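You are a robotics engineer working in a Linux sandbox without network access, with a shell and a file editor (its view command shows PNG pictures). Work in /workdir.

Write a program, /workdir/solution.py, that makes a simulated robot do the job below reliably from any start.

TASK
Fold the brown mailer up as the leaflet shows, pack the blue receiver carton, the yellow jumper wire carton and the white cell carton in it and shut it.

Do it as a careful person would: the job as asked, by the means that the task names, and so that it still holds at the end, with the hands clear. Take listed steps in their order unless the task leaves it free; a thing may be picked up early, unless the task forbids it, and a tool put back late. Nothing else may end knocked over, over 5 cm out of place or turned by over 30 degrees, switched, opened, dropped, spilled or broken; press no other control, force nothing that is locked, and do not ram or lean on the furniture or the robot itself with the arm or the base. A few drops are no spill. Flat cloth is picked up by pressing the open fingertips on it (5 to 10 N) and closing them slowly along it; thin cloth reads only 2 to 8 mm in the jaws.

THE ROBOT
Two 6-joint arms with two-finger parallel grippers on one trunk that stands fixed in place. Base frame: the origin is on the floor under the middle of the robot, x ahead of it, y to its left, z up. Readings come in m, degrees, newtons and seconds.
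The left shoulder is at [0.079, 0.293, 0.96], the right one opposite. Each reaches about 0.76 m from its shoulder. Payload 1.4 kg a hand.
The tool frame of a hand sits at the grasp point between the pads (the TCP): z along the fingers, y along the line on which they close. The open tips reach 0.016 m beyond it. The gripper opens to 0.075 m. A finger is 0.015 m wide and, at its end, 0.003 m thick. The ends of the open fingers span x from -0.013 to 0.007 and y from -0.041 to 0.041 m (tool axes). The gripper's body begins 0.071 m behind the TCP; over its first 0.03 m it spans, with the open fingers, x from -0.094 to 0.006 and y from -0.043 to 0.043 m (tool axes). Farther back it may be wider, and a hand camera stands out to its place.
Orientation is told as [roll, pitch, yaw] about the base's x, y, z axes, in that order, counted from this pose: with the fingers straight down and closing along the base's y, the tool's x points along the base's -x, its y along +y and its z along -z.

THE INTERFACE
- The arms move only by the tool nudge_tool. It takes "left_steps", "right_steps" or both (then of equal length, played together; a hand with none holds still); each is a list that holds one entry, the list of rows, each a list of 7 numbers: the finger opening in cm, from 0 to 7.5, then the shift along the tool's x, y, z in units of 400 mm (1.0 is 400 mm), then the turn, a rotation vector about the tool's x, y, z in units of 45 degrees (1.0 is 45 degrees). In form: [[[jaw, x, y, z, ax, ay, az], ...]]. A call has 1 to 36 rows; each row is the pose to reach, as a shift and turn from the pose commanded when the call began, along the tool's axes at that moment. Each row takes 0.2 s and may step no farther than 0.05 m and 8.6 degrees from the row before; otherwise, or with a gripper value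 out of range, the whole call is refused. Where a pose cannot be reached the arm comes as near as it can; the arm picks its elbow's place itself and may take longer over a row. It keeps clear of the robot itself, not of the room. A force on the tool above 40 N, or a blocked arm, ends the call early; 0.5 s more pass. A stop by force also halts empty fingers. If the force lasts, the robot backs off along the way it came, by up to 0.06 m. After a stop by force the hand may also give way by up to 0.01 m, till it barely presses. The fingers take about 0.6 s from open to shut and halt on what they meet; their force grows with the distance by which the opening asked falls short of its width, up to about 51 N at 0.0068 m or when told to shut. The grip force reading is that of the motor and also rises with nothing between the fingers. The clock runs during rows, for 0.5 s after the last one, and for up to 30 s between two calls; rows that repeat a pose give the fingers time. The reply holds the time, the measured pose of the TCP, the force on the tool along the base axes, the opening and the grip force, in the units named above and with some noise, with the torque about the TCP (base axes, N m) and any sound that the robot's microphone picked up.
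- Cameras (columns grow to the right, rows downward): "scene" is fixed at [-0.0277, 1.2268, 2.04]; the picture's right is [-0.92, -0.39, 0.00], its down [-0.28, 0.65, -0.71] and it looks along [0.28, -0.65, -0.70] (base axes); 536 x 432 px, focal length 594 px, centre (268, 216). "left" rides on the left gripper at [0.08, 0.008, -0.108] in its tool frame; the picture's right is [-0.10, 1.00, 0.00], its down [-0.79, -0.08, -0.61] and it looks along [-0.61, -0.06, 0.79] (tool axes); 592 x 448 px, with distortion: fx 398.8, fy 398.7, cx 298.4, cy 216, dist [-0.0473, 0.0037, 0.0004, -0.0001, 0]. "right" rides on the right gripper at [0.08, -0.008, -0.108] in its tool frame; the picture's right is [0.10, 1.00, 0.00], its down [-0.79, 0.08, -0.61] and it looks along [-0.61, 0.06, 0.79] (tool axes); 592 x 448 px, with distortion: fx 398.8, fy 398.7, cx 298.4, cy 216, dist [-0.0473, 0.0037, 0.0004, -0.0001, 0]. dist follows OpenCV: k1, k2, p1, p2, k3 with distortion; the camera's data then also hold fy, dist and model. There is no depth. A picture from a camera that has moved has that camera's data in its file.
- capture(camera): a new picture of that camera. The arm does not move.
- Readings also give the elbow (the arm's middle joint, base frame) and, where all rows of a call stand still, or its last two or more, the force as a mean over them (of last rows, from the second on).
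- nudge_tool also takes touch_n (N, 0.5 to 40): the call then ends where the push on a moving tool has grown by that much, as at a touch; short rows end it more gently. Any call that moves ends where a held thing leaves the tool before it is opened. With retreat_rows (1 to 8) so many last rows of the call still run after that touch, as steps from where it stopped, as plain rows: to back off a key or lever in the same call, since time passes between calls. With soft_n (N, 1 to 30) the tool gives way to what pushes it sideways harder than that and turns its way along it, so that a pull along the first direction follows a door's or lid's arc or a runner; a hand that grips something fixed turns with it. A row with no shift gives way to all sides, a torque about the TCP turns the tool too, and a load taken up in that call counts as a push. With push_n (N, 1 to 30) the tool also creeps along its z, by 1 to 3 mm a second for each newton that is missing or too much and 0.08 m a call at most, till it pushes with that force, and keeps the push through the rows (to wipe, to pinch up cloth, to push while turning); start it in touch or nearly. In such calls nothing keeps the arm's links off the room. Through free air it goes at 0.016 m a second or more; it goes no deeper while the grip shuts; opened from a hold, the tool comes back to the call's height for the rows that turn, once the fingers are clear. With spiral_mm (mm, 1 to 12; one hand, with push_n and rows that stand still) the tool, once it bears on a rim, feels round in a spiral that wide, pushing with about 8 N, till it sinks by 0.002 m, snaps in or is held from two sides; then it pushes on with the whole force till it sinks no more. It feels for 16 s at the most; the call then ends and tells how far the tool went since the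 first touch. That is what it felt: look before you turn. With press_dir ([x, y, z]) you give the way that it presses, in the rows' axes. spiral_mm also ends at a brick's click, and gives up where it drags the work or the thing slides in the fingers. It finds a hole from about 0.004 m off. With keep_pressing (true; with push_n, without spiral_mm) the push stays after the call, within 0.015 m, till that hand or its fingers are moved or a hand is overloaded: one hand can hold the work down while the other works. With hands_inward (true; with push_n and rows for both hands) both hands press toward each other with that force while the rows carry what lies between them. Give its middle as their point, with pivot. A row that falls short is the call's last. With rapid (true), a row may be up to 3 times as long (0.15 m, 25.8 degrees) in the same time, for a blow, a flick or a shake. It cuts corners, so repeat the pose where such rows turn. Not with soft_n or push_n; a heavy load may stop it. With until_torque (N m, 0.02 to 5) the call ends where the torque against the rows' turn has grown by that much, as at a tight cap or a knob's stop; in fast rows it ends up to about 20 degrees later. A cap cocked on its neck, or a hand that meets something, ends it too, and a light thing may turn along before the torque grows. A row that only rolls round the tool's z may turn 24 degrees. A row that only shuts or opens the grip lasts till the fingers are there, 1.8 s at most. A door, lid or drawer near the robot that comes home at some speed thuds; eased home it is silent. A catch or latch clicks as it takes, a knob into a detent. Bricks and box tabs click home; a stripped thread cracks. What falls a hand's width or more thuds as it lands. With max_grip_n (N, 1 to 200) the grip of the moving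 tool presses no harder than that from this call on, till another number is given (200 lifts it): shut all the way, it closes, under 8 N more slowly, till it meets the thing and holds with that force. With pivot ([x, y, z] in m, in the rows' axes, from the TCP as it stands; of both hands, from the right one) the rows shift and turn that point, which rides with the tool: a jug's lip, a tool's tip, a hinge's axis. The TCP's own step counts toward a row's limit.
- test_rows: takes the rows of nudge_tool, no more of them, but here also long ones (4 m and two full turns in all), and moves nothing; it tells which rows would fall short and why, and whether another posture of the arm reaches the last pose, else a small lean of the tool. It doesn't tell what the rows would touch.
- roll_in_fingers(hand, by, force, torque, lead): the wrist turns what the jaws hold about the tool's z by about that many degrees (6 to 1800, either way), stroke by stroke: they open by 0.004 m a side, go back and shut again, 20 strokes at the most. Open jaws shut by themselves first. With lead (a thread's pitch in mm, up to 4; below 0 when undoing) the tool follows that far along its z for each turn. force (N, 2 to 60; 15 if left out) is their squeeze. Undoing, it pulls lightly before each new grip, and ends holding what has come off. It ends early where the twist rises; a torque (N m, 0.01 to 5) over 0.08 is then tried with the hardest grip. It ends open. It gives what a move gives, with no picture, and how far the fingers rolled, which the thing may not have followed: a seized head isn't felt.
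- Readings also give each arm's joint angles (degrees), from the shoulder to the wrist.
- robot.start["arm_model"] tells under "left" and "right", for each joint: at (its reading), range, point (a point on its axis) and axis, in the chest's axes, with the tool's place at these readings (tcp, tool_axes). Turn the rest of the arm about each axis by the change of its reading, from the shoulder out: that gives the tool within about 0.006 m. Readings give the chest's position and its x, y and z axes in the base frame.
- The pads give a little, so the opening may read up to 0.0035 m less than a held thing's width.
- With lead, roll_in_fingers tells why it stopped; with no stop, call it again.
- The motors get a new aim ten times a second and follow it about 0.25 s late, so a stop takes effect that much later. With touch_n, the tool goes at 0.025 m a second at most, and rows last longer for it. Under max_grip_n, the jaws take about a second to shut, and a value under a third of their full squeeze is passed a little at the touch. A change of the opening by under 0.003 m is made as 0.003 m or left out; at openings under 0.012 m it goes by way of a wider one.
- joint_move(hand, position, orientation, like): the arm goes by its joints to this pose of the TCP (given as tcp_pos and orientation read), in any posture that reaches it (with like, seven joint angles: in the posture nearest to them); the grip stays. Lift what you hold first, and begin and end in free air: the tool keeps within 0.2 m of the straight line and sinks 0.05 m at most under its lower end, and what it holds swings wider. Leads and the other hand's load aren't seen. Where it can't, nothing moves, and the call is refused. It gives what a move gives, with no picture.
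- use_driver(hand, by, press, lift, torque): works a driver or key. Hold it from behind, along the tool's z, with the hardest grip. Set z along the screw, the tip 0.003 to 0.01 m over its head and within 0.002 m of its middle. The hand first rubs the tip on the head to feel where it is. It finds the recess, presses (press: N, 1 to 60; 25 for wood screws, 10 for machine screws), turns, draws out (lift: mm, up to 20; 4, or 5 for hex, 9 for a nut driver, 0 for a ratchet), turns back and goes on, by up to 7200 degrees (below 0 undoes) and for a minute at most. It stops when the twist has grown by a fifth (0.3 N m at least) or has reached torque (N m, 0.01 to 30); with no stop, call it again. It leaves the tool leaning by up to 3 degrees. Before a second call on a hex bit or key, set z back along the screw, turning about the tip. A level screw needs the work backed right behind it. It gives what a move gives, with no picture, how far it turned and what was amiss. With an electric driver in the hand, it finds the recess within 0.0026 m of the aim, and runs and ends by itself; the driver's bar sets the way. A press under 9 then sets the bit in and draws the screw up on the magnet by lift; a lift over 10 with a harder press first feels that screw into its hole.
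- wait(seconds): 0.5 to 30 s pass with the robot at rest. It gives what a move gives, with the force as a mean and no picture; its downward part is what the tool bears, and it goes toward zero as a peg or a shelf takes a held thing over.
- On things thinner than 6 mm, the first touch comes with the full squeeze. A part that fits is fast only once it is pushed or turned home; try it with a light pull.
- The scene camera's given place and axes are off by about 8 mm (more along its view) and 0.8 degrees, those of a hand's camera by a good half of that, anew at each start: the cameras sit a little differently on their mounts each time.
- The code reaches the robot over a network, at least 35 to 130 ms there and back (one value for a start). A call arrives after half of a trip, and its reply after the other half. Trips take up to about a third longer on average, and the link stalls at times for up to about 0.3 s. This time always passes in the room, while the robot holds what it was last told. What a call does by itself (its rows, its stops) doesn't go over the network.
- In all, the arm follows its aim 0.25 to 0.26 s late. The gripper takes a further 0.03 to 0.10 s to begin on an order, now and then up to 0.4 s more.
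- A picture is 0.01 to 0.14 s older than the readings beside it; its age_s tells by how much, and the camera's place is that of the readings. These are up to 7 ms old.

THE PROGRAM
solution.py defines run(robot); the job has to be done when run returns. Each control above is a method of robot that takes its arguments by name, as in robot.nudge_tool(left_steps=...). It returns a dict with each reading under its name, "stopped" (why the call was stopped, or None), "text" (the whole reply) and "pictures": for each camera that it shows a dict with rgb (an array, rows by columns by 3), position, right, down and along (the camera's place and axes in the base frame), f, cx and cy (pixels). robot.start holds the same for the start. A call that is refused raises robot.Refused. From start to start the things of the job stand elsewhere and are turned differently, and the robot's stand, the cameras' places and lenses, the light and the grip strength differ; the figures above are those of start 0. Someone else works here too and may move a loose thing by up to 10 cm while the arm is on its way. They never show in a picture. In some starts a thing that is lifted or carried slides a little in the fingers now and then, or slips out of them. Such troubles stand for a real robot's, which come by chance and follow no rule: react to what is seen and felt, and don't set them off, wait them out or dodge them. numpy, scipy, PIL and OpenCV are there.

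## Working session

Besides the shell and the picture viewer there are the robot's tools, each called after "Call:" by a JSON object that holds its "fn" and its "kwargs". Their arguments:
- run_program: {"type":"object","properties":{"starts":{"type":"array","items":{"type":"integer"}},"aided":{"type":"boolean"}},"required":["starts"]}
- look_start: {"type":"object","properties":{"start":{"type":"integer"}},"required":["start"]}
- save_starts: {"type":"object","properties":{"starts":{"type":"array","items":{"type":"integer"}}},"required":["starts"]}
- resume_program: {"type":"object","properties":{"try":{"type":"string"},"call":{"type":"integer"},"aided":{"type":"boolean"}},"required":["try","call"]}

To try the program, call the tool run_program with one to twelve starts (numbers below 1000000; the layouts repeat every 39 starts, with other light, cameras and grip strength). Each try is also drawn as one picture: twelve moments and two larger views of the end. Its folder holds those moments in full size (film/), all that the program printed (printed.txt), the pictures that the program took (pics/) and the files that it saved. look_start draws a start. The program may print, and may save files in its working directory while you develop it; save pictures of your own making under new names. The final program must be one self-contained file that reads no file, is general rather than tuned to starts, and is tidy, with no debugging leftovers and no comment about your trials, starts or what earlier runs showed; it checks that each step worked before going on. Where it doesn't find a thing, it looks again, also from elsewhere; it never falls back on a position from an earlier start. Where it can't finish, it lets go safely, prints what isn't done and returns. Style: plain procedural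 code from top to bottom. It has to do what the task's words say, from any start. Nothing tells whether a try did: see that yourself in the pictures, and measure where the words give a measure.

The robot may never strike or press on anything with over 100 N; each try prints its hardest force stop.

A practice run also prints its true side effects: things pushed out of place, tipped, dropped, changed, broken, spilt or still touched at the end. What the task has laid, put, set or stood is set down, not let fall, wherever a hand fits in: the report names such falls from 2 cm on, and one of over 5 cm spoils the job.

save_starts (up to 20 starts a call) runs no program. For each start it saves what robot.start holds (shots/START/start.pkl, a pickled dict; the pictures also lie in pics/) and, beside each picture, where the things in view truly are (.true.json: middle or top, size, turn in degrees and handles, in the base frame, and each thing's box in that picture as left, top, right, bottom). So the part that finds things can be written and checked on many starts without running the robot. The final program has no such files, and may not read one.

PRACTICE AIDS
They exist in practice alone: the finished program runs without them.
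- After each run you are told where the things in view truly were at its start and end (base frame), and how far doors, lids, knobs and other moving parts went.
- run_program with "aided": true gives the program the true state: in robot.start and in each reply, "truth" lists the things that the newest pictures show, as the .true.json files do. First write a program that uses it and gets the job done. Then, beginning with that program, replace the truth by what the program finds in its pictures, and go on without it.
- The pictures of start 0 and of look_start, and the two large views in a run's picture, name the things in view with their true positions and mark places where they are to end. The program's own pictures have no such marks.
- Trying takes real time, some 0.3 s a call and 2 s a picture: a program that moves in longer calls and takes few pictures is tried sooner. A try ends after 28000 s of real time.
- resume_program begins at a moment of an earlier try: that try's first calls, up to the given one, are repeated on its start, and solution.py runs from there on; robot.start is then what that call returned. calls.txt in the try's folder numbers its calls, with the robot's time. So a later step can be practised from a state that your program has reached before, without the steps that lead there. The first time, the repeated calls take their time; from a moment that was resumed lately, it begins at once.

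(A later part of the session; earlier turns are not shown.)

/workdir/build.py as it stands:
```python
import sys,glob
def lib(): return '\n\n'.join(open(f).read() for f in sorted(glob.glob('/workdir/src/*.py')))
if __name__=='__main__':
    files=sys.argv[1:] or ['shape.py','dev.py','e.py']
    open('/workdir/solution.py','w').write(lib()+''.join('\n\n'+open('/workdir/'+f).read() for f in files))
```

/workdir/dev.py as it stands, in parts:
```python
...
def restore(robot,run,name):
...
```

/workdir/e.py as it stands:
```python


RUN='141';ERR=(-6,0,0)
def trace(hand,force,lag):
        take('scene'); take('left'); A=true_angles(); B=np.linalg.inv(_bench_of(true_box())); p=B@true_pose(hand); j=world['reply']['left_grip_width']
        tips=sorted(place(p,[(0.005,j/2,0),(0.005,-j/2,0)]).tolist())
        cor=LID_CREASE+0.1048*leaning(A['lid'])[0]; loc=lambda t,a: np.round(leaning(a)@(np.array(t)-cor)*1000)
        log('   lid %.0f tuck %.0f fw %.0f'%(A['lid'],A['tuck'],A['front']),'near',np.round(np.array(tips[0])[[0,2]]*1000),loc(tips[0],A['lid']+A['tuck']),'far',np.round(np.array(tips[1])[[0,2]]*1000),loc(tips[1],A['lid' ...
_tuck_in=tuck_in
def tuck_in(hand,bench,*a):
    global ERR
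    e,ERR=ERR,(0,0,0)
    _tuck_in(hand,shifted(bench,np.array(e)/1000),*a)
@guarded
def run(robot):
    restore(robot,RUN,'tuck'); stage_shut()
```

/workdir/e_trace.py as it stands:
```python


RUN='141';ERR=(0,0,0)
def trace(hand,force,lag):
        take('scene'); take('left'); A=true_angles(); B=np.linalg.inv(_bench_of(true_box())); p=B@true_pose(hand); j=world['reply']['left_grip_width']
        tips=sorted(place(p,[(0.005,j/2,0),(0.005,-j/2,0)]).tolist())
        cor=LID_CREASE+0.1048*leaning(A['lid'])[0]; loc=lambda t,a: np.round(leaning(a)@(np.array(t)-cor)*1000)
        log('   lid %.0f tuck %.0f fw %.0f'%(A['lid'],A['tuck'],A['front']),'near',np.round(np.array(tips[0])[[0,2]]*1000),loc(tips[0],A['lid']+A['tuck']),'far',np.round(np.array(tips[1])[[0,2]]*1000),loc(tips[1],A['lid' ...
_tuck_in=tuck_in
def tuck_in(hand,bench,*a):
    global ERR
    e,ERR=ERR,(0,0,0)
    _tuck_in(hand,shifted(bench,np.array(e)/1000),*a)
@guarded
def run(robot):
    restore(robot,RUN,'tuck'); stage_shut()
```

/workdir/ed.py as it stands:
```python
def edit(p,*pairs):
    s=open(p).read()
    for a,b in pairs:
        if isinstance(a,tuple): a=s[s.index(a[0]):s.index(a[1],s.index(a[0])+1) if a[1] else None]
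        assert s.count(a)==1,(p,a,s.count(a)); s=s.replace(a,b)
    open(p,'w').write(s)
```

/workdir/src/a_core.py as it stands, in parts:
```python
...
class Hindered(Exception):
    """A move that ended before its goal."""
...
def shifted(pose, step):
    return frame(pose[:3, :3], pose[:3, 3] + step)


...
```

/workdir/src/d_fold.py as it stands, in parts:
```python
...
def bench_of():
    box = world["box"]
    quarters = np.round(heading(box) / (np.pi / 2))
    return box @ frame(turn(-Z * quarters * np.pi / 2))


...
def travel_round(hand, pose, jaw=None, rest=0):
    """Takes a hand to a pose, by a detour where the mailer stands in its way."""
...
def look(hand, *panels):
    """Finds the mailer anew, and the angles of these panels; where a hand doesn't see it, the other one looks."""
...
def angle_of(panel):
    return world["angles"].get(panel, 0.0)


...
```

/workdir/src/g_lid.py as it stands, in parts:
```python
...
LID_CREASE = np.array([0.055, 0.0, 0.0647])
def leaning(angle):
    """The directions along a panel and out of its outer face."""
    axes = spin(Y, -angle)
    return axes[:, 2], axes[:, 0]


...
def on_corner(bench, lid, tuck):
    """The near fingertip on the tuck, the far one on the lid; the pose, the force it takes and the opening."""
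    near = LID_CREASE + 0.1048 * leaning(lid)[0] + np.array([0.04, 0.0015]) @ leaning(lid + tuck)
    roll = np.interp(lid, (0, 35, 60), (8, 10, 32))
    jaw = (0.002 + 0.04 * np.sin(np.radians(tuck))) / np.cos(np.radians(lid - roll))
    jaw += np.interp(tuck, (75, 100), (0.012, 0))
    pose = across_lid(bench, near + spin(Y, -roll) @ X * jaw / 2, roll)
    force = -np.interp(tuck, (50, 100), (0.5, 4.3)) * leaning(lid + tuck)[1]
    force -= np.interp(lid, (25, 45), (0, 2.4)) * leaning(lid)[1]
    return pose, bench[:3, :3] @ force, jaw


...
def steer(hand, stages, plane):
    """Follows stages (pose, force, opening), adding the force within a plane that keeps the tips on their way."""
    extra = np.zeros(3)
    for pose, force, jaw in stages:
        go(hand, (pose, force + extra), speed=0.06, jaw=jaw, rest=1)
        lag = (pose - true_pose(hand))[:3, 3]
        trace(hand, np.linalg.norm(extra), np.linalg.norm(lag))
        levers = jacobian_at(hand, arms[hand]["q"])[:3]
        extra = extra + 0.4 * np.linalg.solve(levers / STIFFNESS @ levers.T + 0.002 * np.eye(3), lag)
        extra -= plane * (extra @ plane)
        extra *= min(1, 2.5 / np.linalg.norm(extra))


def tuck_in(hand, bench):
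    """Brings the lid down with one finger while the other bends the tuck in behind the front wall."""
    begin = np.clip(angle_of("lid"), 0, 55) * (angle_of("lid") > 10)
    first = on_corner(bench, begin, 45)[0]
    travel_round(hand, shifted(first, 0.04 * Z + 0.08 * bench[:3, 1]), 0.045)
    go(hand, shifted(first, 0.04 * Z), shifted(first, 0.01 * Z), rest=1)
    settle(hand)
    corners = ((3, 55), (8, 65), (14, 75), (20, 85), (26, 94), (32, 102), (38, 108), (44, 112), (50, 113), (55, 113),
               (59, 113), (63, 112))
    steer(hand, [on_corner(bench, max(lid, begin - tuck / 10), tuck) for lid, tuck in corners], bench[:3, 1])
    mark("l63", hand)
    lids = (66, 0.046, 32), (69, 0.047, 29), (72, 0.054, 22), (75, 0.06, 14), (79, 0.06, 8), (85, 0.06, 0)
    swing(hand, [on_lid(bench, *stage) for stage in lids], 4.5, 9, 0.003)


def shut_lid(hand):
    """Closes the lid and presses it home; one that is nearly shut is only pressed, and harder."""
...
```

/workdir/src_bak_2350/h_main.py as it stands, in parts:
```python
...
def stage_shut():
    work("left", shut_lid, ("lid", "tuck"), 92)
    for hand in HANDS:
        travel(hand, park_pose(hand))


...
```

```bash
cd /workdir; cat runs/145_start448/log.txt | cut -c1-200
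```

```text
restored 760 0.2
hold 0.0903 r at [-38.4 -91.3  62.2] goal [-35.  -90.3  66. ] dq [ 0.4  6.3  3.9  5.8  3.4 -1.9] F [-0.1, -2.5, 18.8]
  fit 0.97
look l   err [ 1.4 -1.9] -0.4 moved [ 1. -2.]
   lid -1 tuck 44 fw 90 near [  4. 187.] [ 49. -27.] far [ 52. 192.] [22. -5.] f 0.0 lag 9.2 tilt 0
   lid 2 tuck 46 fw 90 near [ -8. 178.] [ 50. -33.] far [ 43. 185.] [15. -8.] f 0.4 lag 6.6 tilt 0
   lid 5 tuck 48 fw 90 near [-11. 169.] [ 45. -33.] far [ 40. 178.] [ 9. -5.] f 0.6 lag 3.7 tilt 0
   lid 9 tuck 47 fw 90 near [-13. 159.] [ 37. -37.] far [ 37. 170.] [ 2. -1.] f 0.5 lag 13.5 tilt 0
   lid 7 tuck 47 fw 90 near [ -4. 157.] [ 30. -37.] far [ 40. 169.] [ 1. -2.] f 0.3 lag 31.8 tilt 0
   lid 6 tuck 47 fw 90 near [ -0. 154.] [ 26. -38.] far [ 41. 168.] [-0. -3.] f 1.3 lag 45.3 tilt 0
   lid 3 tuck 47 fw 90 near [  6. 151.] [ 21. -42.] far [ 46. 169.] [-1. -4.] f 2.5 lag 57.7 tilt 0
   lid 3 tuck 47 fw 90 near [  8. 146.] [ 17. -44.] far [ 46. 168.] [-1. -4.] f 2.5 lag 65.1 tilt 0
   lid 23 tuck 46 fw 90 near [  2. 136.] [  2. -28.] far [ 38. 161.] [-10.  22.] f 2.5 lag 62.3 tilt 0
   lid 38 tuck 36 fw 90 near [-29. 100.] [  5. -51.] far [  8. 123.] [-30.  -1.] f 2.5 lag 21.9 tilt 0
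   lid 42 tuck 35 fw 90 near [-29.  93.] [  3. -51.] far [  6. 118.] [-32.  -1.] f 2.5 lag 22.0 tilt 0
   lid 43 tuck 41 fw 90 near [-25.  87.] [  3. -55.] far [ 10. 114.] [-38.  -0.] f 2.5 lag 26.3 tilt 0
    l at [-10.   -3.4 102.1] goal [-31.1  -4.4  86.4] dq [ 0.4  2.4  2.   4.3 -0.8  1.6] F [1.9, 0.9, 7.2]
l63 fw=90 llwg=92 lwt=88 ld=43 rbe=90 rfe=90 riw=98 rlwg=91 row=90 rwt=81 tf=41 | [0.437, 0.15, 0.741] -89.0 t0
   lid 47 tuck 35 fw 90 near [-33.  80.] [  3. -57.] far [  5. 109.] [-38.  -2.] f 4.5 lag 18.0 tilt 0
   lid 47 tuck 34 fw 90 near [-34.  79.] [  4. -58.] far [  3. 107.] [-38.  -4.] f 5.9 lag 16.2 tilt 0
   lid 48 tuck 32 fw 90 near [-36.  78.] [  4. -58.] far [  2. 106.] [-38.  -4.] f 7.2 lag 14.3 tilt 0
   lid 50 tuck 30 fw 90 near [-38.  77.] [  3. -57.] far [  1. 105.] [-37.  -5.] f 8.3 lag 13.0 tilt 0
   lid 88 tuck -37 fw 90 near [-75.  51.] [  9. -29.] far [-33.  69.] [-17.   2.] f 9.0 lag -26.5 tilt 0
   lid 88 tuck -33 fw 90 near [-84.  53.] [ 19. -33.] far [-32.  70.] [-18.   1.] f 6.8 lag -21.5 tilt 0
   lid 86 tuck -32 fw 90 near [-89.  61.] [ 26. -32.] far [-30.  72.] [-20.   2.] f 4.6 lag -14.8 tilt 0
   lid 87 tuck -38 fw 90 near [-89.  66.] [ 26. -30.] far [-28.  72.] [-21.   2.] f 2.7 lag -9.0 tilt 0
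   lid 89 tuck -48 fw 90 near [-88.  72.] [ 29. -25.] far [-27.  70.] [-22.   3.] f 1.1 lag -2.3 tilt 0
    l at [-61.6   1.9  67.9] goal [-45.   -4.5  68.3] dq [-0.6  4.9  0.5 -2.8  1.2 -1.5] F [-9.9, 2.8, 18.0]
pressed fw=88 liw=91 llwg=92 low=90 lwt=88 ld=92 riw=98 rlwg=91 row=90 rwt=81 tf=-51 | [0.434, 0.152, 0.741] -87.0 t0
leave r at [-38.7 -88.7  61.5] goal [-35.5 -88.6  66. ] dq [ 0.8  6.1  3.5  6.9  4.9 -1.8] F [0.8, -2.2, 19.3]
  fit 0.99
look l  lid=54/53 tuck=110/-14 err [ 2.2 -2.8] -0.5 moved [-2.  2.]
AGAIN shut_lid
hold 0.0903 r at [-38.2 -92.8  59.8] goal [-35.  -90.3  66. ] dq [-0.   6.1  3.8  5.8  4.9 -1.9] F [-0.8, -1.3, 18.9]
AGAIN hold_side
  fit 0.96
look r   err [ 1.5 -0.4] -0.1 moved [-0.  3.]
hold 0.0883 r at [-38.3 -88.9  62.6] goal [-35.  -88.3  66. ] dq [ 0.4  6.4  3.9  5.8  4.8 -1.2] F [1.1, -2.2, 19.6]
  fit 0.99
look l   err [ 1.1 -3.8] -0.7 moved [-0. -3.]
   lid 56 tuck -14 fw 89 near [-80. 113.] [ 25. -42.] far [-32. 128.] [2. 4.] f 0.0 lag 24.7 tilt 0
   lid 56 tuck -14 fw 89 near [-77. 109.] [ 20. -43.] far [-24. 124.] [-6.  5.] f 0.8 lag 24.7 tilt 0
   lid 56 tuck -14 fw 89 near [-68. 107.] [ 13. -37.] far [-12. 124.] [-16.  12.] f 1.6 lag 18.1 tilt 0
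   lid 56 tuck -14 fw 89 near [-58. 106.] [  5. -30.] far [ -6. 122.] [-22.  14.] f 2.2 lag 14.3 tilt 0
   lid 54 tuck -14 fw 89 near [-45. 108.] [ -4. -23.] far [  3. 123.] [-29.  17.] f 2.5 lag 7.8 tilt 0
   lid 51 tuck -14 fw 89 near [-35. 107.] [-13. -21.] far [  8. 122.] [-33.  16.] f 2.5 lag 6.8 tilt 0
   lid 48 tuck -14 fw 89 near [-26. 110.] [-19. -16.] far [ 18. 125.] [-37.  20.] f 2.5 lag 12.2 tilt 0
   lid 50 tuck -18 fw 89 near [-25. 106.] [-22. -13.] far [ 16. 120.] [-39.  18.] f 2.4 lag 9.5 tilt 0
   lid 54 tuck -14 fw 89 near [-27. 101.] [-21. -14.] far [ 12. 120.] [-38.  19.] f 2.5 lag 12.7 tilt 0
   lid 59 tuck -12 fw 89 near [-34.  91.] [-20. -20.] far [  4. 112.] [-37.  14.] f 2.2 lag 7.7 tilt 0
   lid 63 tuck -11 fw 89 near [-36.  84.] [-19. -21.] far [  0. 107.] [-37.  13.] f 1.9 lag 6.4 tilt 0
   lid 69 tuck -12 fw 89 near [-43.  70.] [-17. -26.] far [-4. 95.] [-39.   7.] f 1.6 lag 3.6 tilt 0
    l at [-25.5  -1.6  84.4] goal [-25.1  -4.5  86.4] dq [ 0.1  1.1  0.3 -3.4  1.5 -0.4] F [-2.4, 0.4, 5.3]
l63 bw=89 fw=89 liw=91 llwg=92 low=90 lwt=88 ld=69 riw=98 rlwg=91 row=90 rwt=81 tf=-12 | [0.435, 0.154, 0.741] -88.0 t0
   lid 76 tuck -23 fw 90 near [-57.  62.] [ -9. -29.] far [-17.  85.] [-30.   2.] f 4.5 lag -12.2 tilt 0
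   lid 78 tuck -31 fw 90 near [-57.  61.] [-10. -25.] far [-16.  82.] [-32.   2.] f 3.6 lag -10.6 tilt 0
   lid 77 tuck -29 fw 90 near [-64.  63.] [ -5. -30.] far [-14.  83.] [-34.   2.] f 2.7 lag -5.3 tilt 0
   lid 77 tuck -34 fw 90 near [-69.  68.] [ -1. -31.] far [-11.  82.] [-37.   2.] f 2.1 lag -1.7 tilt 0
   lid 78 tuck -44 fw 90 near [-71.  72.] [  1. -27.] far [-11.  81.] [-37.   2.] f 1.9 lag 1.2 tilt 0
   lid 83 tuck -58 fw 90 near [-72.  74.] [  7. -22.] far [-12.  75.] [-37.   2.] f 2.1 lag 2.4 tilt 0
    l at [-44.2   0.7  65.3] goal [-45.   -4.5  68.3] dq [-0.1  4.2  2.9  0.7  0.3  0.2] F [-0.4, 0.3, 16.8]
pressed bw=91 fw=88 liw=92 llwg=92 low=90 lwt=88 ld=92 riw=98 rlwg=91 row=90 rwt=81 tf=-67 | [0.435, 0.154, 0.741] -88.0 t0
leave r at [-36.5 -85.   62.4] goal [-33.5 -85.3  66. ] dq [ 0.5  6.3  3.8  6.2  5.3 -1.5] F [-0.7, -3.4, 19.1]
  fit 0.99
look l  lid=60/57 tuck=116/-30 err [ 2.2 -3.2] -0.3 moved [2. 2.]
AGAIN shut_lid
hold 0.0903 r at [-39.9 -92.1  60. ] goal [-35.  -90.3  66. ] dq [ 0.5  6.2  3.9  5.5  5.  -1. ] F [0.5, -2.0, 19.0]
AGAIN hold_side
  fit 0.99
look r   err [ 1.8 -0.4] 0.0 moved [-0.  3.]
hold 0.0883 r at [-38.7 -88.4  62.3] goal [-35.  -88.3  66. ] dq [ 0.4  6.5  3.7  6.1  3.7 -1.9] F [2.3, -1.5, 20.7]
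  fit 0.98
look l   err [ 2.  -3.3] -0.6 moved [ 0. -3.]
   lid 57 tuck -29 fw 89 near [-81. 109.] [ 11. -49.] far [-32. 125.] [1. 3.] f 0.0 lag 25.9 tilt 0
   lid 57 tuck -29 fw 89 near [-77. 106.] [  7. -46.] far [-24. 123.] [-6.  5.] f 0.9 lag 23.9 tilt 0
   lid 57 tuck -29 fw 89 near [-65. 107.] [  1. -36.] far [-10. 125.] [-18.  15.] f 1.6 lag 14.9 tilt 0
   lid 57 tuck -29 fw 89 near [-58. 104.] [ -4. -31.] far [ -7. 120.] [-23.  13.] f 2.1 lag 13.9 tilt 0
   lid 57 tuck -29 fw 89 near [-45. 105.] [ -9. -19.] far [  2. 121.] [-29.  18.] f 2.5 lag 7.4 tilt 0
   lid 57 tuck -29 fw 89 near [-35. 106.] [-13.  -9.] far [  9. 122.] [-35.  22.] f 2.5 lag 7.3 tilt 0
   lid 55 tuck -29 fw 89 near [-29. 106.] [-18.  -7.] far [ 14. 122.] [-39.  23.] f 2.5 lag 8.6 tilt 0
   lid 54 tuck -29 fw 89 near [-25. 105.] [-21.  -5.] far [ 15. 120.] [-40.  21.] f 2.5 lag 8.7 tilt 0
   lid 56 tuck -28 fw 89 near [-22. 103.] [-23.  -1.] far [ 16. 122.] [-41.  25.] f 2.5 lag 16.4 tilt 0
   lid 62 tuck -28 fw 89 near [-32.  91.] [-22.  -8.] far [  6. 112.] [-39.  19.] f 2.2 lag 8.7 tilt 0
   lid 66 tuck -30 fw 90 near [-32.  86.] [-22.  -6.] far [  4. 109.] [-40.  20.] f 2.0 lag 10.2 tilt 0
   lid 72 tuck -36 fw 90 near [-38.  74.] [-22.  -8.] far [ 1. 99.] [-43.  16.] f 1.8 lag 4.9 tilt 0
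    l at [-21.2  -2.2  88.1] goal [-25.1  -4.5  86.4] dq [ 0.3  1.2  0.8 -3.   1.3 -0. ] F [-1.7, 0.7, 5.1]
l63 bw=90 fw=90 liw=92 llwg=92 low=90 lwt=88 ld=72 riw=98 rlwg=91 row=90 rwt=81 tf=-36 | [0.436, 0.156, 0.741] -88.0 t0
   lid 79 tuck -26 fw 90 near [-59.  60.] [ -7. -27.] far [-18.  82.] [-29.   3.] f 4.5 lag -15.4 tilt 0
   lid 82 tuck -35 fw 90 near [-59.  58.] [ -7. -23.] far [-18.  78.] [-31.   3.] f 3.3 lag -14.5 tilt 0
   lid 79 tuck -33 fw 90 near [-66.  62.] [ -2. -28.] far [-15.  81.] [-33.   3.] f 2.1 lag -7.8 tilt 0
   lid 76 tuck -35 fw 90 near [-68.  68.] [ -1. -30.] far [-10.  83.] [-38.   3.] f 1.3 lag -1.1 tilt 0
   lid 77 tuck -44 fw 90 near [-68.  72.] [ -2. -26.] far [-8. 81.] [-39.   2.] f 1.2 lag 2.1 tilt 0
   lid 82 tuck -60 fw 90 near [-70.  75.] [  4. -21.] far [-9. 76.] [-40.   2.] f 1.5 lag 3.4 tilt 0
   lid 82 tuck -60 fw 90 near [-70.  75.] [  4. -21.] far [-9. 76.] [-40.   2.] f 2.4 lag 3.4 tilt 0
   lid 83 tuck -60 fw 90 near [-70.  75.] [  5. -21.] far [-9. 75.] [-40.   2.] f 3.2 lag 2.8 tilt 0
    l at [-43.3  -1.3  65.1] goal [-45.   -4.5  68.3] dq [-0.1  4.   3.   0.9  0.7  0.2] F [0.1, -0.5, 16.7]
pressed bw=91 fw=88 liw=92 llwg=92 low=90 lwt=88 ld=92 riw=98 rlwg=91 row=90 rwt=81 tf=-70 | [0.436, 0.156, 0.741] -88.0 t0
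leave r at [-37.5 -84.5  62.5] goal [-33.9 -85.9  66. ] dq [ 0.6  6.3  3.6  6.7  4.5 -1.9] F [-0.1, -3.0, 19.0]
  fit 0.99
look l  lid=60/57 tuck=116/-32 err [ 1.8 -2.6] -0.5 moved [1. 2.]
AGAIN shut_lid
hold 0.0903 r at [ -80.8 -130.1    1.9] goal [-35.  -90.3  66. ] dq [ 0.3  1.6  0.4  1.3  0.8 -0.8] F [0.8, 0.3, 1.9]
AGAIN hold_side
  fit 0.99
look r   err [1.  0.3] 0.4 moved [-1.  3.]
hold 0.0883 r at [-38.1 -88.3  62.7] goal [-35.  -88.3  66. ] dq [ 0.4  6.4  3.9  6.   4.9 -1.9] F [-0.3, -0.9, 19.9]
  fit 0.98
look l   err [ 1.5 -3.4] -0.8 moved [ 1. -3.]
   lid 57 tuck -31 fw 89 near [-82. 110.] [ 11. -49.] far [-33. 126.] [2. 3.] f 0.0 lag 25.1 tilt 0
   lid 57 tuck -31 fw 89 near [-77. 107.] [  6. -46.] far [-25. 124.] [-5.  6.] f 0.8 lag 23.4 tilt 0
   lid 57 tuck -31 fw 89 near [-66. 107.] [  1. -36.] far [-11. 125.] [-16.  15.] f 1.6 lag 14.9 tilt 0
   lid 57 tuck -31 fw 89 near [-59. 104.] [ -5. -31.] far [ -7. 120.] [-22.  13.] f 2.0 lag 13.6 tilt 0
   lid 57 tuck -31 fw 89 near [-46. 105.] [ -9. -19.] far [  0. 121.] [-28.  18.] f 2.4 lag 7.1 tilt 0
   lid 57 tuck -31 fw 89 near [-34. 107.] [-12.  -7.] far [  9. 123.] [-34.  23.] f 2.5 lag 8.2 tilt 0
   lid 56 tuck -31 fw 89 near [-29. 107.] [-17.  -5.] far [ 14. 122.] [-38.  24.] f 2.4 lag 9.3 tilt 0
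   lid 54 tuck -31 fw 89 near [-25. 107.] [-19.  -3.] far [ 15. 121.] [-39.  22.] f 2.3 lag 9.3 tilt 0
   lid 57 tuck -30 fw 89 near [-23. 102.] [-23.  -1.] far [ 15. 120.] [-41.  24.] f 2.2 lag 15.4 tilt 0
   lid 62 tuck -30 fw 89 near [-30.  92.] [-23.  -5.] far [  7. 113.] [-40.  20.] f 1.9 lag 11.2 tilt 0
   lid 66 tuck -30 fw 89 near [-33.  85.] [-22.  -6.] far [  2. 108.] [-39.  19.] f 1.7 lag 9.2 tilt 0
   lid 72 tuck -36 fw 90 near [-37.  75.] [-22.  -7.] far [  1. 100.] [-42.  16.] f 1.5 lag 5.7 tilt 0
    l at [-20.5  -2.3  88.9] goal [-25.1  -4.5  86.4] dq [ 0.2  1.3  0.8 -2.6  1.  -0.1] F [-1.1, 2.1, 5.3]
l63 bw=90 fw=90 liw=92 llwg=92 low=90 lwt=88 ld=72 riw=98 rlwg=90 row=90 rwt=82 tf=-36 | [0.437, 0.158, 0.741] -88.0 t0
   lid 79 tuck -28 fw 90 near [-60.  59.] [ -6. -27.] far [-21.  82.] [-27.   3.] f 4.5 lag -16.5 tilt 0
   lid 83 tuck -35 fw 90 near [-62.  57.] [ -4. -25.] far [-21.  77.] [-27.   3.] f 3.2 lag -16.3 tilt 0
   lid 77 tuck -31 fw 90 near [-63.  64.] [ -6. -29.] far [-13.  84.] [-34.   3.] f 1.9 lag -4.6 tilt 0
   lid 74 tuck -33 fw 90 near [-66.  70.] [ -4. -31.] far [-8. 85.] [-38.   2.] f 1.4 lag 0.8 tilt 0
   lid 77 tuck -44 fw 90 near [-68.  73.] [ -2. -26.] far [-9. 82.] [-39.   2.] f 1.5 lag 2.6 tilt 0
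   lid 82 tuck -61 fw 90 near [-70.  74.] [  4. -21.] far [-10.  75.] [-39.   2.] f 2.0 lag 2.6 tilt 0
    l at [-42.6  -2.5  64.9] goal [-45.   -4.5  68.3] dq [-0.2  4.3  2.5  1.7  0.8  0.3] F [-0.9, -1.1, 16.4]
pressed bw=91 fw=88 liw=92 llwg=92 low=90 lwt=88 ld=92 riw=98 rlwg=90 row=90 rwt=82 tf=-70 | [0.437, 0.158, 0.741] -88.0 t0
leave r at [-36.2 -84.4  62.6] goal [-33.6 -85.6  66. ] dq [ 0.6  6.4  3.6  6.9  5.4 -1.9] F [0.5, -2.1, 19.4]
  fit 0.98
look l  lid=60/57 tuck=116/-32 err [ 2.2 -3. ] -0.4 moved [2. 2.]
AGAIN shut_lid
ent call last):
  File "solution.py", line 2579, in run
    try: f(robot)
         ~^^^^^^^
  File "solution.py", line 2638, in run
    restore(robot,RUN,'tuck'); stage_shut()
                               ~~~~~~~~~~^^
  File "solution.py", line 2358, in <lambda>
    ("shut the lid", lambda: work("left", shut_lid, ("lid", "tuck"), 90)),
                             ~~~~^^^^^^^^^^^^^^^^^^^^^^^^^^^^^^^^^^^^^^^
  File "solution.py", line 1142, in work
    raise Unfinished(f"the mailer's panel '{panels[0]}' doesn't stay folded")
<run_path>.Unfinished: the mailer's panel 'lid' doesn't stay folded

fail bw=91 fw=89 liw=92 llwg=92 low=90 lwt=88 ld=57 riw=97 rlwg=90 row=90 rwt=82 tf=-32 | [0.438, 0.159, 0.741] -89.0 t0
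```

```bash
cd /workdir && grep -n "^def work" -A36 src/*.py | cut -d- -f3- | cut -c1-150; grep -n "^def recover" -A40 src/*.py | cut -c1-170; grep -n "^def plan" -A40 src/a_core.py
```

```text
src/d_fold.py:117:def work(hand, step, panels, least=0, done=None):
    """Does a step and looks at the panels that it moves, until the first of them is folded far enough."""
    if (hand, step.__name__) in world["done"]:
        return
    for _ in range(4):
        try:
            step(hand)
            stand_by(hand)
        except Hindered:
            log("HINDERED", step.__name__, sys.exc_info()[1])
            recover()
        look(hand, *panels)
        if done() if done else angle_of(panels[0]) >= least:
            world["done"].append((hand, step.__name__))
            return
        log("AGAIN", step.__name__)
    raise Unfinished(f"the mailer's panel '{panels[0]}' doesn't stay folded")


def on_arc(hinge, radius, angle, ahead=0.0, proud=0.004):
    """A point just outside a panel that turns up about a crease which runs ahead."""
    cos, sin = np.cos(np.radians(angle)), np.sin(np.radians(angle))
    return ahead, hinge + radius * cos + proud * sin, BOARD / 2 + radius * sin - proud * cos


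def hold_down(hand, bench, point, lean, pitch):
    """Presses the shut fingers on the card and leaves them there."""
    def at(height):
        return hand_at(hand, bench, (*point, height), lean, pitch)

    travel(hand, at(0.08), 0.0, rest=2)
    go(hand, at(0.015), rest=1)
    go(hand, at(0.005), (at(0.004), -16 * Z), speed=0.04, rest=2)


def let_go(hand, high=0.08):
    pose = arms[hand]["goal"]
src/d_fold.py:91:def recover():
src/d_fold.py-92-    """Takes both hands off the work and back to their sides."""
src/d_fold.py-93-    for _ in range(3):
src/d_fold.py-94-        with suppress(Hindered):
src/d_fold.py-95-            withdraw()
src/d_fold.py-96-            return stand_by(*HANDS)
src/d_fold.py-97-    raise Unfinished("the hands can't get clear of the work")
src/d_fold.py-98-
src/d_fold.py-99-
src/d_fold.py-100-def look(hand, *panels):
src/d_fold.py-101-    """Finds the mailer anew, and the angles of these panels; where a hand doesn't see it, the other one looks."""
src/d_fold.py-102-    if locate(hand, panels):
src/d_fold.py-103-        return
src/d_fold.py-104-    free_front()
src/d_fold.py-105-    for looker in (OTHER[hand], hand):
src/d_fold.py-106-        travel_round(OTHER[looker], park_pose(OTHER[looker]))
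src/d_fold.py-107-        stand_by(looker)
src/d_fold.py-108-        if locate(looker, panels):
src/d_fold.py-109-            return stand_by(*HANDS)
src/d_fold.py-110-    raise Unfinished("the mailer is lost from sight")
src/d_fold.py-111-
src/d_fold.py-112-
src/d_fold.py-113-def angle_of(panel):
src/d_fold.py-114-    return world["angles"].get(panel, 0.0)
src/d_fold.py-115-
src/d_fold.py-116-
src/d_fold.py-117-def work(hand, step, panels, least=0, done=None):
src/d_fold.py-118-    """Does a step and looks at the panels that it moves, until the first of them is folded far enough."""
src/d_fold.py-119-    if (hand, step.__name__) in world["done"]:
src/d_fold.py-120-        return
src/d_fold.py-121-    for _ in range(4):
src/d_fold.py-122-        try:
src/d_fold.py-123-            step(hand)
src/d_fold.py-124-            stand_by(hand)
src/d_fold.py-125-        except Hindered:
src/d_fold.py-126-            log("HINDERED", step.__name__, sys.exc_info()[1])
src/d_fold.py-127-            recover()
src/d_fold.py-128-        look(hand, *panels)
src/d_fold.py-129-        if done() if done else angle_of(panels[0]) >= least:
src/d_fold.py-130-            world["done"].append((hand, step.__name__))
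src/d_fold.py-131-            return
262:def plan(hand, stops, speed, jaw):
263-    """Rows through poses or (pose, force or wrench) pairs, with a lead on each joint that makes up for its friction."""
264-    arm = arms[hand]
265-    rows = []
266-    for stop in stops:
267-        pose, force = stop if isinstance(stop, tuple) else (stop, np.zeros(3))
268-        force = np.r_[force, np.zeros(6 - len(force))]
269-        begin, before = arm["goal"], arm["force"]
270-        distance, angle = gap(begin, pose)
271-        count = int(np.ceil(max(1, distance / (0.2 * speed) - 0.01, angle / 5.5, np.linalg.norm(force - before) / 3)))
272-        for share in np.arange(1, count + 1) / count:
273-            q = inverse(hand, blend(begin, pose, share), arm["q"])[0]
274-            limit = np.maximum(FRICTION, np.abs(arm["lead"]))
275-            arm["lead"] = np.clip(arm["lead"] + 8 * (q - arm["q"]), -limit, limit)
276-            if np.abs(q - arm["q"]).max() > 1e-3:
277-                arm["lead"] = np.clip(arm["lead"], -FRICTION, FRICTION)
278-            arm["q"], arm["force"] = q, before + share * (force - before)
279-            rows.append((command(hand), jaw))
280-        arm["goal"] = pose
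281-    return rows
282-
283-
284-def within_steps(aims):
285-    """Splits rows, for all hands alike, wherever one would step too far."""
286-    result = {hand: [] for hand in aims}
287-    last = {hand: arms[hand]["sent"] for hand in aims}
288-    for row in zip(*aims.values()):
289-        now = dict(zip(aims, row))
290-        parts = max(int(np.ceil((np.array(gap(last[hand], now[hand][0])) / (0.045, 8.0)).max())) for hand in aims)
291-        parts = max(parts, 1)
292-        for hand, (pose, jaw) in now.items():
293-            result[hand] += [(blend(last[hand], pose, (k + 1) / parts), jaw) for k in range(parts)]
294-            last[hand] = pose
295-    return result
296-
297-
298-def move(paths, speed=0.15, jaw=None, rest=0, **options):
299-    """Takes the fingertips of one hand or both through lists of poses."""
300-    aims = {}
301-    for hand, poses in paths.items():
302-        opening = jaw.get(hand) if isinstance(jaw, dict) else jaw
```

```bash
cd /workdir && python3 - <<'EOF'
from ed import edit
edit('src/g_lid.py',
("""    near = LID_CREASE + 0.1048 * leaning(lid)[0] + np.array([0.04, 0.0015]) @ leaning(lid + tuck)
    roll = np.interp(lid, (0, 35, 60), (8, 10, 32))
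    jaw = (0.002 + 0.04 * np.sin(np.radians(tuck))) / np.cos(np.radians(lid - roll))
    jaw += np.interp(tuck, (75, 100), (0.012, 0))
""","""    out = np.interp(tuck, (75, 108), (0.034, 0.04))
    near = LID_CREASE + 0.1048 * leaning(lid)[0] + np.array([out, 0.0015]) @ leaning(lid + tuck)
    roll = np.interp(lid, (0, 35, 60), (8, 10, 32))
    jaw = (0.002 + out * np.sin(np.radians(tuck))) / np.cos(np.radians(lid - roll))
    jaw += np.interp(tuck, (85, 108), (0.022, 0))
"""),
("""        trace(hand, np.linalg.norm(extra), np.linalg.norm(lag))
        levers""","""        trace(hand, np.linalg.norm(extra), np.linalg.norm(lag))
        if np.linalg.norm(lag) > 0.03:
            raise Hindered("the fingers are caught on the lid")
        levers"""),
("""    first = on_corner(bench, begin, 45)[0]
    travel_round(hand, shifted(first, 0.04 * Z + 0.08 * bench[:3, 1]), 0.045)
""","""    bent = np.clip(angle_of("tuck"), 42, 65)
    first, _, jaw = on_corner(bench, begin, bent)
    travel_round(hand, shifted(first, 0.04 * Z + 0.08 * bench[:3, 1]), jaw)
"""),
("""    steer(hand, [on_corner(bench, max(lid, begin - tuck / 10), tuck) for lid, tuck in corners], bench[:3, 1])
""","""    steer(hand, [on_corner(bench, max(lid, begin - tuck / 10), np.interp(tuck, (45, 102, 120), (bent, 102, 120)))
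                 for lid, tuck in corners], bench[:3, 1])
"""))
EOF
cat > mke.sh <<'EOF'
sed -e "s/^RUN='141';ERR=(0,0,0)/RUN='141';ERR=($1)/" -e "s/restore(robot,RUN,'tuck'); stage_shut()/restore(robot,RUN,'tuck'); ${2:-pass}; shut_lid('left'); look('left','lid','tuck')/" e_trace.py > e.py; python3 build.py
EOF
sh mke.sh "-6,0,0"; tail -3 e.py
```

```text
@guarded
def run(robot):
    restore(robot,RUN,'tuck'); pass; shut_lid('left'); look('left','lid','tuck')
```

Call:
{"fn": "resume_program", "kwargs": {"try": "141_start448", "call": 760, "aided": true}}

```text
start 448: the program ran to its end; ended at 1862 s after 79 calls; force stops 0; side effects: none; picture: runs/146_start448/film.png
truly, at the start (base frame, m): brown mailer middle [0.426, 0.142, 0.741], turned -40.0 degrees; blue receiver carton middle [0.402, -0.057, 0.748], turned 145.0 degrees; brown mailer inside top [0.428, 0.145, 0.743], turned -40.0 degrees; yellow jumper wire carton middle [0.742, -0.156, 0.748], turned -54.0 degrees; white cell carton middle [0.551, -0.126, 0.749], turned 36.0 degrees; brown mailer left outer wall middle [0.332, 0.221, 0.741], turned to -0.0 degrees (shut 90.0, open 0.0); brown mailer left wall top middle [0.305, 0.243, 0.741], turned to -0.0 degrees (shut 90.0, open 0.0); brown mailer left front ear middle [0.286, 0.149, 0.741], turned to -0.0 degrees (shut 90.0, open 0.0); brown mailer left back ear middle [0.394, 0.278, 0.741], turned to 0.0 degrees (shut 90.0, open 0.0); brown mailer left inner wall middle [0.279, 0.265, 0.741], turned to -0.0 degrees (shut 90.0, open 0.0); brown mailer front wall middle [0.371, 0.077, 0.741], turned to 0.0 degrees (shut 90.0, open 0.0); brown mailer back wall middle [0.48, 0.208, 0.741], turned to -0.0 degrees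 (shut 90.0, open 0.0); brown mailer left lid wing middle [0.456, 0.338, 0.741], turned to 0.0 degrees (shut 90.0, open 0.0); brown mailer lid middle [0.534, 0.272, 0.741], turned to -0.0 degrees (shut 90.0, open 0.0); brown mailer right front ear middle [0.457, 0.006, 0.741], turned to -0.0 degrees (shut 90.0, open 0.0); brown mailer right outer wall middle [0.519, 0.064, 0.741], turned to -0.0 degrees (shut 90.0, open 0.0)
truly, at the end (base frame, m): brown mailer middle [0.438, 0.152, 0.741], turned -89.0 degrees; brown mailer left wall top middle [0.436, 0.239, 0.805], turned to 88.0 degrees (shut 90.0, open 0.0); brown mailer right wall top middle [0.439, 0.064, 0.805], turned to 81.0 degrees (shut 90.0, open 0.0); brown mailer left outer wall middle [0.436, 0.243, 0.773], turned to 89.6 degrees (shut 90.0, open 0.0); brown mailer left lid wing middle [0.437, 0.231, 0.779], turned to 91.8 degrees (shut 90.0, open 0.0); brown mailer left inner wall middle [0.436, 0.236, 0.774], turned to 91.3 degrees (shut 90.0, open 0.0); brown mailer right outer wall middle [0.44, 0.061, 0.773], turned to 89.6 degrees (shut 90.0, open 0.0); brown mailer right lid wing middle [0.441, 0.073, 0.779], turned to 90.7 degrees (shut 90.0, open 0.0); brown mailer right inner wall middle [0.439, 0.068, 0.775], turned to 98.3 degrees (shut 90.0, open 0.0); brown mailer lid middle [0.438, 0.152, 0.802], turned to 91.5 degrees (shut 90.0, open 0.0); brown mailer front wall middle [0.383, 0.151, 0.773], turned to 89.4 degrees (shut 90.0, open 0.0); brown mailer tuck flap middle [0.386, 0.151, 0.772], turned to 88.1 degrees (shut 90.0, open 0.0); brown mailer back wall middle [0.491, 0.153, 0.773], turned to 91.0 degrees (shut 90.0, open 0.0)
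truly, parts that move: brown mailer left outer wall turns from 90 (shut) to 0 (open) degrees: -0 at the start, -0 to 89.6 on the way, 89.6 at the end; brown mailer left wall top turns from 90 (shut) to 0 (open) degrees: -0 at the start, -0 to 88.2 on the way, 88 at the end; brown mailer left front ear turns from 90 (shut) to 0 (open) degrees: -0 at the start, -0 to -0 on the way, -0 at the end; brown mailer left back ear turns from 90 (shut) to 0 (open) degrees: 0 at the start, 0 to 89.5 on the way, 89.5 at the end; brown mailer left inner wall turns from 90 (shut) to 0 (open) degrees: -0 at the start, -0 to 91.3 on the way, 91.3 at the end; brown mailer front wall turns from 90 (shut) to 0 (open) degrees: 0 at the start, 0 to 90.6 on the way, 89.4 at the end; brown mailer back wall turns from 90 (shut) to 0 (open) degrees: -0 at the start, -0 to 91.2 on the way, 91 at the end; brown mailer left lid wing turns from 90 (shut) to 0 (open) degrees: 0 at the start, 0 to 91.9 on the way, 91.8 at the end
```

```bash
cd /workdir; cat runs/146_start448/log.txt | cut -c1-200
```

```text
restored 760 0.2
hold 0.0903 r at [-38.  -90.5  62.5] goal [-35.  -90.3  66. ] dq [ 0.5  6.3  4.   5.8  4.8 -1. ] F [1.2, -2.9, 20.1]
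  fit 0.98
look l   err [ 1.6 -1.8] -0.4 moved [ 1. -2.]
   lid 6 tuck 64 fw 90 near [ 10. 188.] [39.  6.] far [ 61. 194.] [23. 20.] f 0.0 lag 6.9 tilt 0
   lid 10 tuck 72 fw 90 near [ -2. 177.] [40.  3.] far [ 53. 184.] [13. 17.] f 0.3 lag 6.0 tilt 0
   lid 13 tuck 80 fw 90 near [-11. 166.] [42.  2.] far [ 46. 175.] [ 5. 16.] f 0.5 lag 2.2 tilt 0
   lid 18 tuck 87 fw 90 near [-18. 155.] [43.  2.] far [ 42. 165.] [-5. 18.] f 0.6 lag 2.6 tilt 0
   lid 22 tuck 96 fw 90 near [-22. 143.] [42.  2.] far [ 31. 154.] [-13.  11.] f 0.5 lag 6.9 tilt 0
   lid 30 tuck 103 fw 90 near [-29. 128.] [42.  2.] far [ 19. 138.] [-23.   5.] f 0.2 lag 5.2 tilt 0
   lid 35 tuck 106 fw 90 near [-33. 119.] [41.  2.] far [ 11. 130.] [-26.   1.] f 0.0 lag 7.0 tilt 0
   lid 44 tuck 105 fw 90 near [-38. 107.] [38.  1.] far [  1. 120.] [-27.   0.] f 0.3 lag 3.0 tilt 0
   lid 55 tuck 103 fw 90 near [-45.  94.] [34.  2.] far [ -7. 111.] [-28.   2.] f 0.6 lag 3.6 tilt 0
   lid 58 tuck 103 fw 90 near [-47.  90.] [34.  2.] far [ -9. 109.] [-27.   2.] f 0.7 lag 4.2 tilt 0
   lid 55 tuck 110 fw 91 near [-43.  87.] [39.  2.] far [ -6. 110.] [-29.   2.] f 1.3 lag 8.5 tilt 0
   lid 68 tuck 107 fw 91 near [-47.  70.] [33.  2.] far [-9. 93.] [-35.   3.] f 2.0 lag 4.2 tilt 0
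    l at [-30.6  -1.5  83.5] goal [-31.1  -4.4  86.4] dq [ 0.1  1.5  1.  -1.7  1.9 -0.3] F [-1.8, 0.5, 6.4]
l63 bw=91 fw=91 liw=91 llwg=92 lwt=88 ld=68 riw=98 rlwg=91 row=90 rwt=81 tf=107 | [0.437, 0.15, 0.741] -89.0 t0
   lid 77 tuck 100 fw 90 near [-62.  60.] [28. 14.] far [-21.  84.] [-27.   2.] f 4.5 lag -13.2 tilt 0
   lid 79 tuck 99 fw 90 near [-64.  60.] [25. 15.] far [-21.  81.] [-27.   2.] f 3.5 lag -11.6 tilt 0
   lid 80 tuck 99 fw 90 near [-71.  61.] [22. 23.] far [-20.  80.] [-28.   2.] f 2.5 lag -8.2 tilt 0
   lid 80 tuck 98 fw 90 near [-77.  66.] [18. 28.] far [-18.  80.] [-30.   2.] f 1.7 lag -4.7 tilt 0
   lid 81 tuck 98 fw 90 near [-76.  70.] [12. 28.] far [-16.  79.] [-32.   3.] f 1.1 lag -0.5 tilt 0
   lid 84 tuck 96 fw 90 near [-74.  74.] [ 3. 25.] far [-14.  75.] [-35.   2.] f 1.0 lag 2.4 tilt 0
    l at [-47.3  -3.5  65.6] goal [-45.   -4.5  68.3] dq [-0.7  4.2  0.7  0.6  1.  -0.6] F [-7.1, 1.1, 14.2]
pressed bw=91 fw=89 liw=91 llwg=92 lwt=88 ld=92 riw=98 rlwg=91 row=90 rwt=81 tf=88 | [0.437, 0.151, 0.741] -88.0 t0
leave r at [-38.4 -87.7  62.2] goal [-35.8 -88.7  66. ] dq [ 0.5  6.2  3.8  6.4  5.1 -1.4] F [-0.4, -2.2, 18.8]
  fit 0.95
look l  lid=95/92 tuck=97/88 err [ 0.8 -3. ] -0.3 moved [0. 1.]
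```

```bash
cd /workdir && sh mke.sh "5,0,0"; tail -1 e.py
```

```text
    restore(robot,RUN,'tuck'); pass; shut_lid('left'); look('left','lid','tuck')
```

Call:
{"fn": "resume_program", "kwargs": {"try": "141_start448", "call": 760, "aided": true}}

```text
start 448: the program ran to its end; ended at 1861 s after 78 calls; force stops 0; side effects: none; picture: runs/147_start448/film.png
truly, at the start (base frame, m): brown mailer middle [0.426, 0.142, 0.741], turned -40.0 degrees; blue receiver carton middle [0.402, -0.057, 0.748], turned 145.0 degrees; brown mailer inside top [0.428, 0.145, 0.743], turned -40.0 degrees; yellow jumper wire carton middle [0.742, -0.156, 0.748], turned -54.0 degrees; white cell carton middle [0.551, -0.126, 0.749], turned 36.0 degrees; brown mailer left outer wall middle [0.332, 0.221, 0.741], turned to -0.0 degrees (shut 90.0, open 0.0); brown mailer left wall top middle [0.305, 0.243, 0.741], turned to -0.0 degrees (shut 90.0, open 0.0); brown mailer left front ear middle [0.286, 0.149, 0.741], turned to -0.0 degrees (shut 90.0, open 0.0); brown mailer left back ear middle [0.394, 0.278, 0.741], turned to 0.0 degrees (shut 90.0, open 0.0); brown mailer left inner wall middle [0.279, 0.265, 0.741], turned to -0.0 degrees (shut 90.0, open 0.0); brown mailer front wall middle [0.371, 0.077, 0.741], turned to 0.0 degrees (shut 90.0, open 0.0); brown mailer back wall middle [0.48, 0.208, 0.741], turned to -0.0 degrees (shut 90.0, open 0.0); brown mailer left lid wing middle [0.456, 0.338, 0.741], turned to 0.0 degrees (shut 90.0, open 0.0); brown mailer lid middle [0.534, 0.272, 0.741], turned to -0.0 degrees (shut 90.0, open 0.0); brown mailer right front ear middle [0.457, 0.006, 0.741], turned to -0.0 degrees (shut 90.0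, open 0.0); brown mailer right outer wall middle [0.519, 0.064, 0.741], turned to -0.0 degrees (shut 90.0, open 0.0)
truly, at the end (base frame, m): brown mailer middle [0.433, 0.154, 0.741], turned -86.0 degrees; brown mailer left wall top middle [0.427, 0.241, 0.805], turned to 88.1 degrees (shut 90.0, open 0.0); brown mailer right wall top middle [0.439, 0.066, 0.805], turned to 81.0 degrees (shut 90.0, open 0.0); brown mailer left outer wall middle [0.427, 0.244, 0.773], turned to 89.6 degrees (shut 90.0, open 0.0); brown mailer left lid wing middle [0.429, 0.232, 0.779], turned to 91.8 degrees (shut 90.0, open 0.0); brown mailer left inner wall middle [0.427, 0.237, 0.774], turned to 91.3 degrees (shut 90.0, open 0.0); brown mailer right outer wall middle [0.439, 0.063, 0.773], turned to 89.6 degrees (shut 90.0, open 0.0); brown mailer right lid wing middle [0.439, 0.075, 0.779], turned to 90.7 degrees (shut 90.0, open 0.0); brown mailer right inner wall middle [0.438, 0.07, 0.775], turned to 98.3 degrees (shut 90.0, open 0.0); brown mailer lid middle [0.433, 0.154, 0.802], turned to 91.2 degrees (shut 90.0, open 0.0); brown mailer front wall middle [0.379, 0.15, 0.773], turned to 89.2 degrees (shut 90.0, open 0.0); brown mailer tuck flap middle [0.382, 0.15, 0.772], turned to 88.4 degrees (shut 90.0, open 0.0); brown mailer back wall middle [0.486, 0.157, 0.773], turned to 91.2 degrees (shut 90.0, open 0.0)
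truly, parts that move: brown mailer left outer wall turns from 90 (shut) to 0 (open) degrees: -0 at the start, -0 to 89.6 on the way, 89.6 at the end; brown mailer left wall top turns from 90 (shut) to 0 (open) degrees: -0 at the start, -0 to 88.2 on the way, 88.1 at the end; brown mailer left front ear turns from 90 (shut) to 0 (open) degrees: -0 at the start, -0 to -0 on the way, -0 at the end; brown mailer left back ear turns from 90 (shut) to 0 (open) degrees: 0 at the start, 0 to 89.5 on the way, 89.5 at the end; brown mailer left inner wall turns from 90 (shut) to 0 (open) degrees: -0 at the start, -0 to 91.3 on the way, 91.3 at the end; brown mailer front wall turns from 90 (shut) to 0 (open) degrees: 0 at the start, 0 to 89.5 on the way, 89.2 at the end; brown mailer back wall turns from 90 (shut) to 0 (open) degrees: -0 at the start, -0 to 91.2 on the way, 91.2 at the end; brown mailer left lid wing turns from 90 (shut) to 0 (open) degrees: 0 at the start, 0 to 91.9 on the way, 91.8 at the end
```

```bash
cd /workdir; cat runs/147_start448/log.txt | cut -c1-200
```

```text
restored 760 0.2
hold 0.0903 r at [-38.6 -90.7  62.2] goal [-35.  -90.3  66. ] dq [ 0.4  6.3  3.9  6.   4.9 -2.1] F [1.3, -1.9, 19.2]
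  fit 0.98
look l   err [ 1.5 -2.1] -0.3 moved [ 1. -2.]
   lid 7 tuck 56 fw 90 near [ 21. 187.] [27.  6.] far [ 73. 193.] [20. 32.] f 0.0 lag 6.7 tilt 0
   lid 10 tuck 64 fw 90 near [ 10. 179.] [28.  4.] far [ 65. 186.] [13. 31.] f 0.3 lag 4.3 tilt 0
   lid 14 tuck 76 fw 90 near [  0. 168.] [29.  2.] far [ 57. 177.] [ 3. 30.] f 0.4 lag 2.0 tilt 0
   lid 21 tuck 85 fw 90 near [-10. 156.] [28.  1.] far [ 50. 166.] [-8. 32.] f 0.5 lag 2.2 tilt 0
   lid 28 tuck 96 fw 90 near [-18. 143.] [28.  1.] far [ 35. 152.] [-19.  23.] f 0.6 lag 2.3 tilt 0
   lid 36 tuck 104 fw 90 near [-25. 129.] [28.  1.] far [ 24. 138.] [-27.  17.] f 0.7 lag 3.2 tilt 0
   lid 46 tuck 107 fw 90 near [-34. 111.] [30.  1.] far [  9. 120.] [-34.   8.] f 1.0 lag 8.8 tilt 0
   lid 47 tuck 114 fw 90 near [-34. 102.] [37.  1.] far [  8. 115.] [-36.   4.] f 1.1 lag 6.6 tilt 0
   lid 49 tuck 121 fw 90 near [-33.  94.] [41.  1.] far [  7. 110.] [-39.   3.] f 1.3 lag 3.7 tilt 0
   lid 50 tuck 125 fw 90 near [-31.  88.] [44.  2.] far [  7. 108.] [-40.   2.] f 1.3 lag 4.5 tilt 0
   lid 53 tuck 126 fw 90 near [-31.  83.] [45.  1.] far [  6. 106.] [-41.   4.] f 1.3 lag 7.0 tilt 0
   lid 52 tuck 133 fw 90 near [-27.  77.] [53.  4.] far [ 11. 102.] [-47.   2.] f 1.4 lag 11.3 tilt 0
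    l at [-10.5  -1.5  91.4] goal [-20.1  -4.7  86.4] dq [ 0.3  1.7  0.8 -1.1  1.3 -0.6] F [0.5, 0.0, 5.1]
l63 bw=91 fw=90 llwg=92 lwt=88 ld=52 rfe=90 riw=98 rlwg=91 row=90 rwt=81 tf=133 | [0.437, 0.15, 0.741] -89.0 t0
   lid 62 tuck 128 fw 90 near [-34.  69.] [45.  4.] far [ 3. 93.] [-46.   1.] f 4.5 lag -0.6 tilt 0
   lid 69 tuck 122 fw 90 near [-39.  65.] [38.  4.] far [ 1. 87.] [-46.   1.] f 4.5 lag -3.5 tilt 0
   lid 73 tuck 102 fw 90 near [-51.  63.] [32.  3.] far [-1. 83.] [-46.   2.] f 4.2 lag -4.2 tilt 0
   lid 75 tuck 101 fw 90 near [-59.  66.] [26. 11.] far [-1. 81.] [-47.   1.] f 3.7 lag -3.4 tilt 0
   lid 79 tuck 99 fw 90 near [-60.  68.] [16. 12.] far [-1. 77.] [-48.   2.] f 3.3 lag -2.2 tilt 0
   lid 85 tuck 94 fw 90 near [-61.  71.] [ 3. 11.] far [-1. 72.] [-48.   2.] f 2.9 lag -0.9 tilt 0
    l at [-39.6  -1.3  65.6] goal [-45.   -4.5  68.3] dq [0.5 2.5 2.6 2.2 0.5 1.4] F [3.8, 1.9, 12.6]
pressed bw=91 fw=89 liw=91 llwg=92 lwt=88 ld=91 riw=98 rlwg=91 row=90 rwt=81 tf=88 | [0.433, 0.153, 0.741] -86.0 t0
leave r at [-39.4 -87.8  61.8] goal [-35.8 -88.4  66. ] dq [ 0.4  6.3  3.5  6.7  5.1 -2.1] F [-0.5, -2.3, 19.9]
  fit 0.93
look l  lid=96/91 tuck=106/88 err [ 1.8 -4.1] -0.2 moved [-4.  2.]
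```

```bash
cd /workdir && cp e_trace.py e.py && cat >> e.py <<'EOF'
_steer=steer; FIRST=[1]
def steer(hand,stages,plane):
    if FIRST:
        FIRST.pop(); global trace; t,trace=trace,lambda *a:None
        _steer(hand,[on_corner(bench_of(),3,a) for a in (60,75,90,100,108)],plane); trace=t; t(hand,0,0)
        raise Hindered('test')
    _steer(hand,stages,plane)
def trace(hand,force,lag,_t=trace,n=[0]):
    n[0]+=1
    if n[0] in (1,3,5,7,10,13): _t(hand,force,lag)
EOF
python3 build.py
```

```text
(no output)
```

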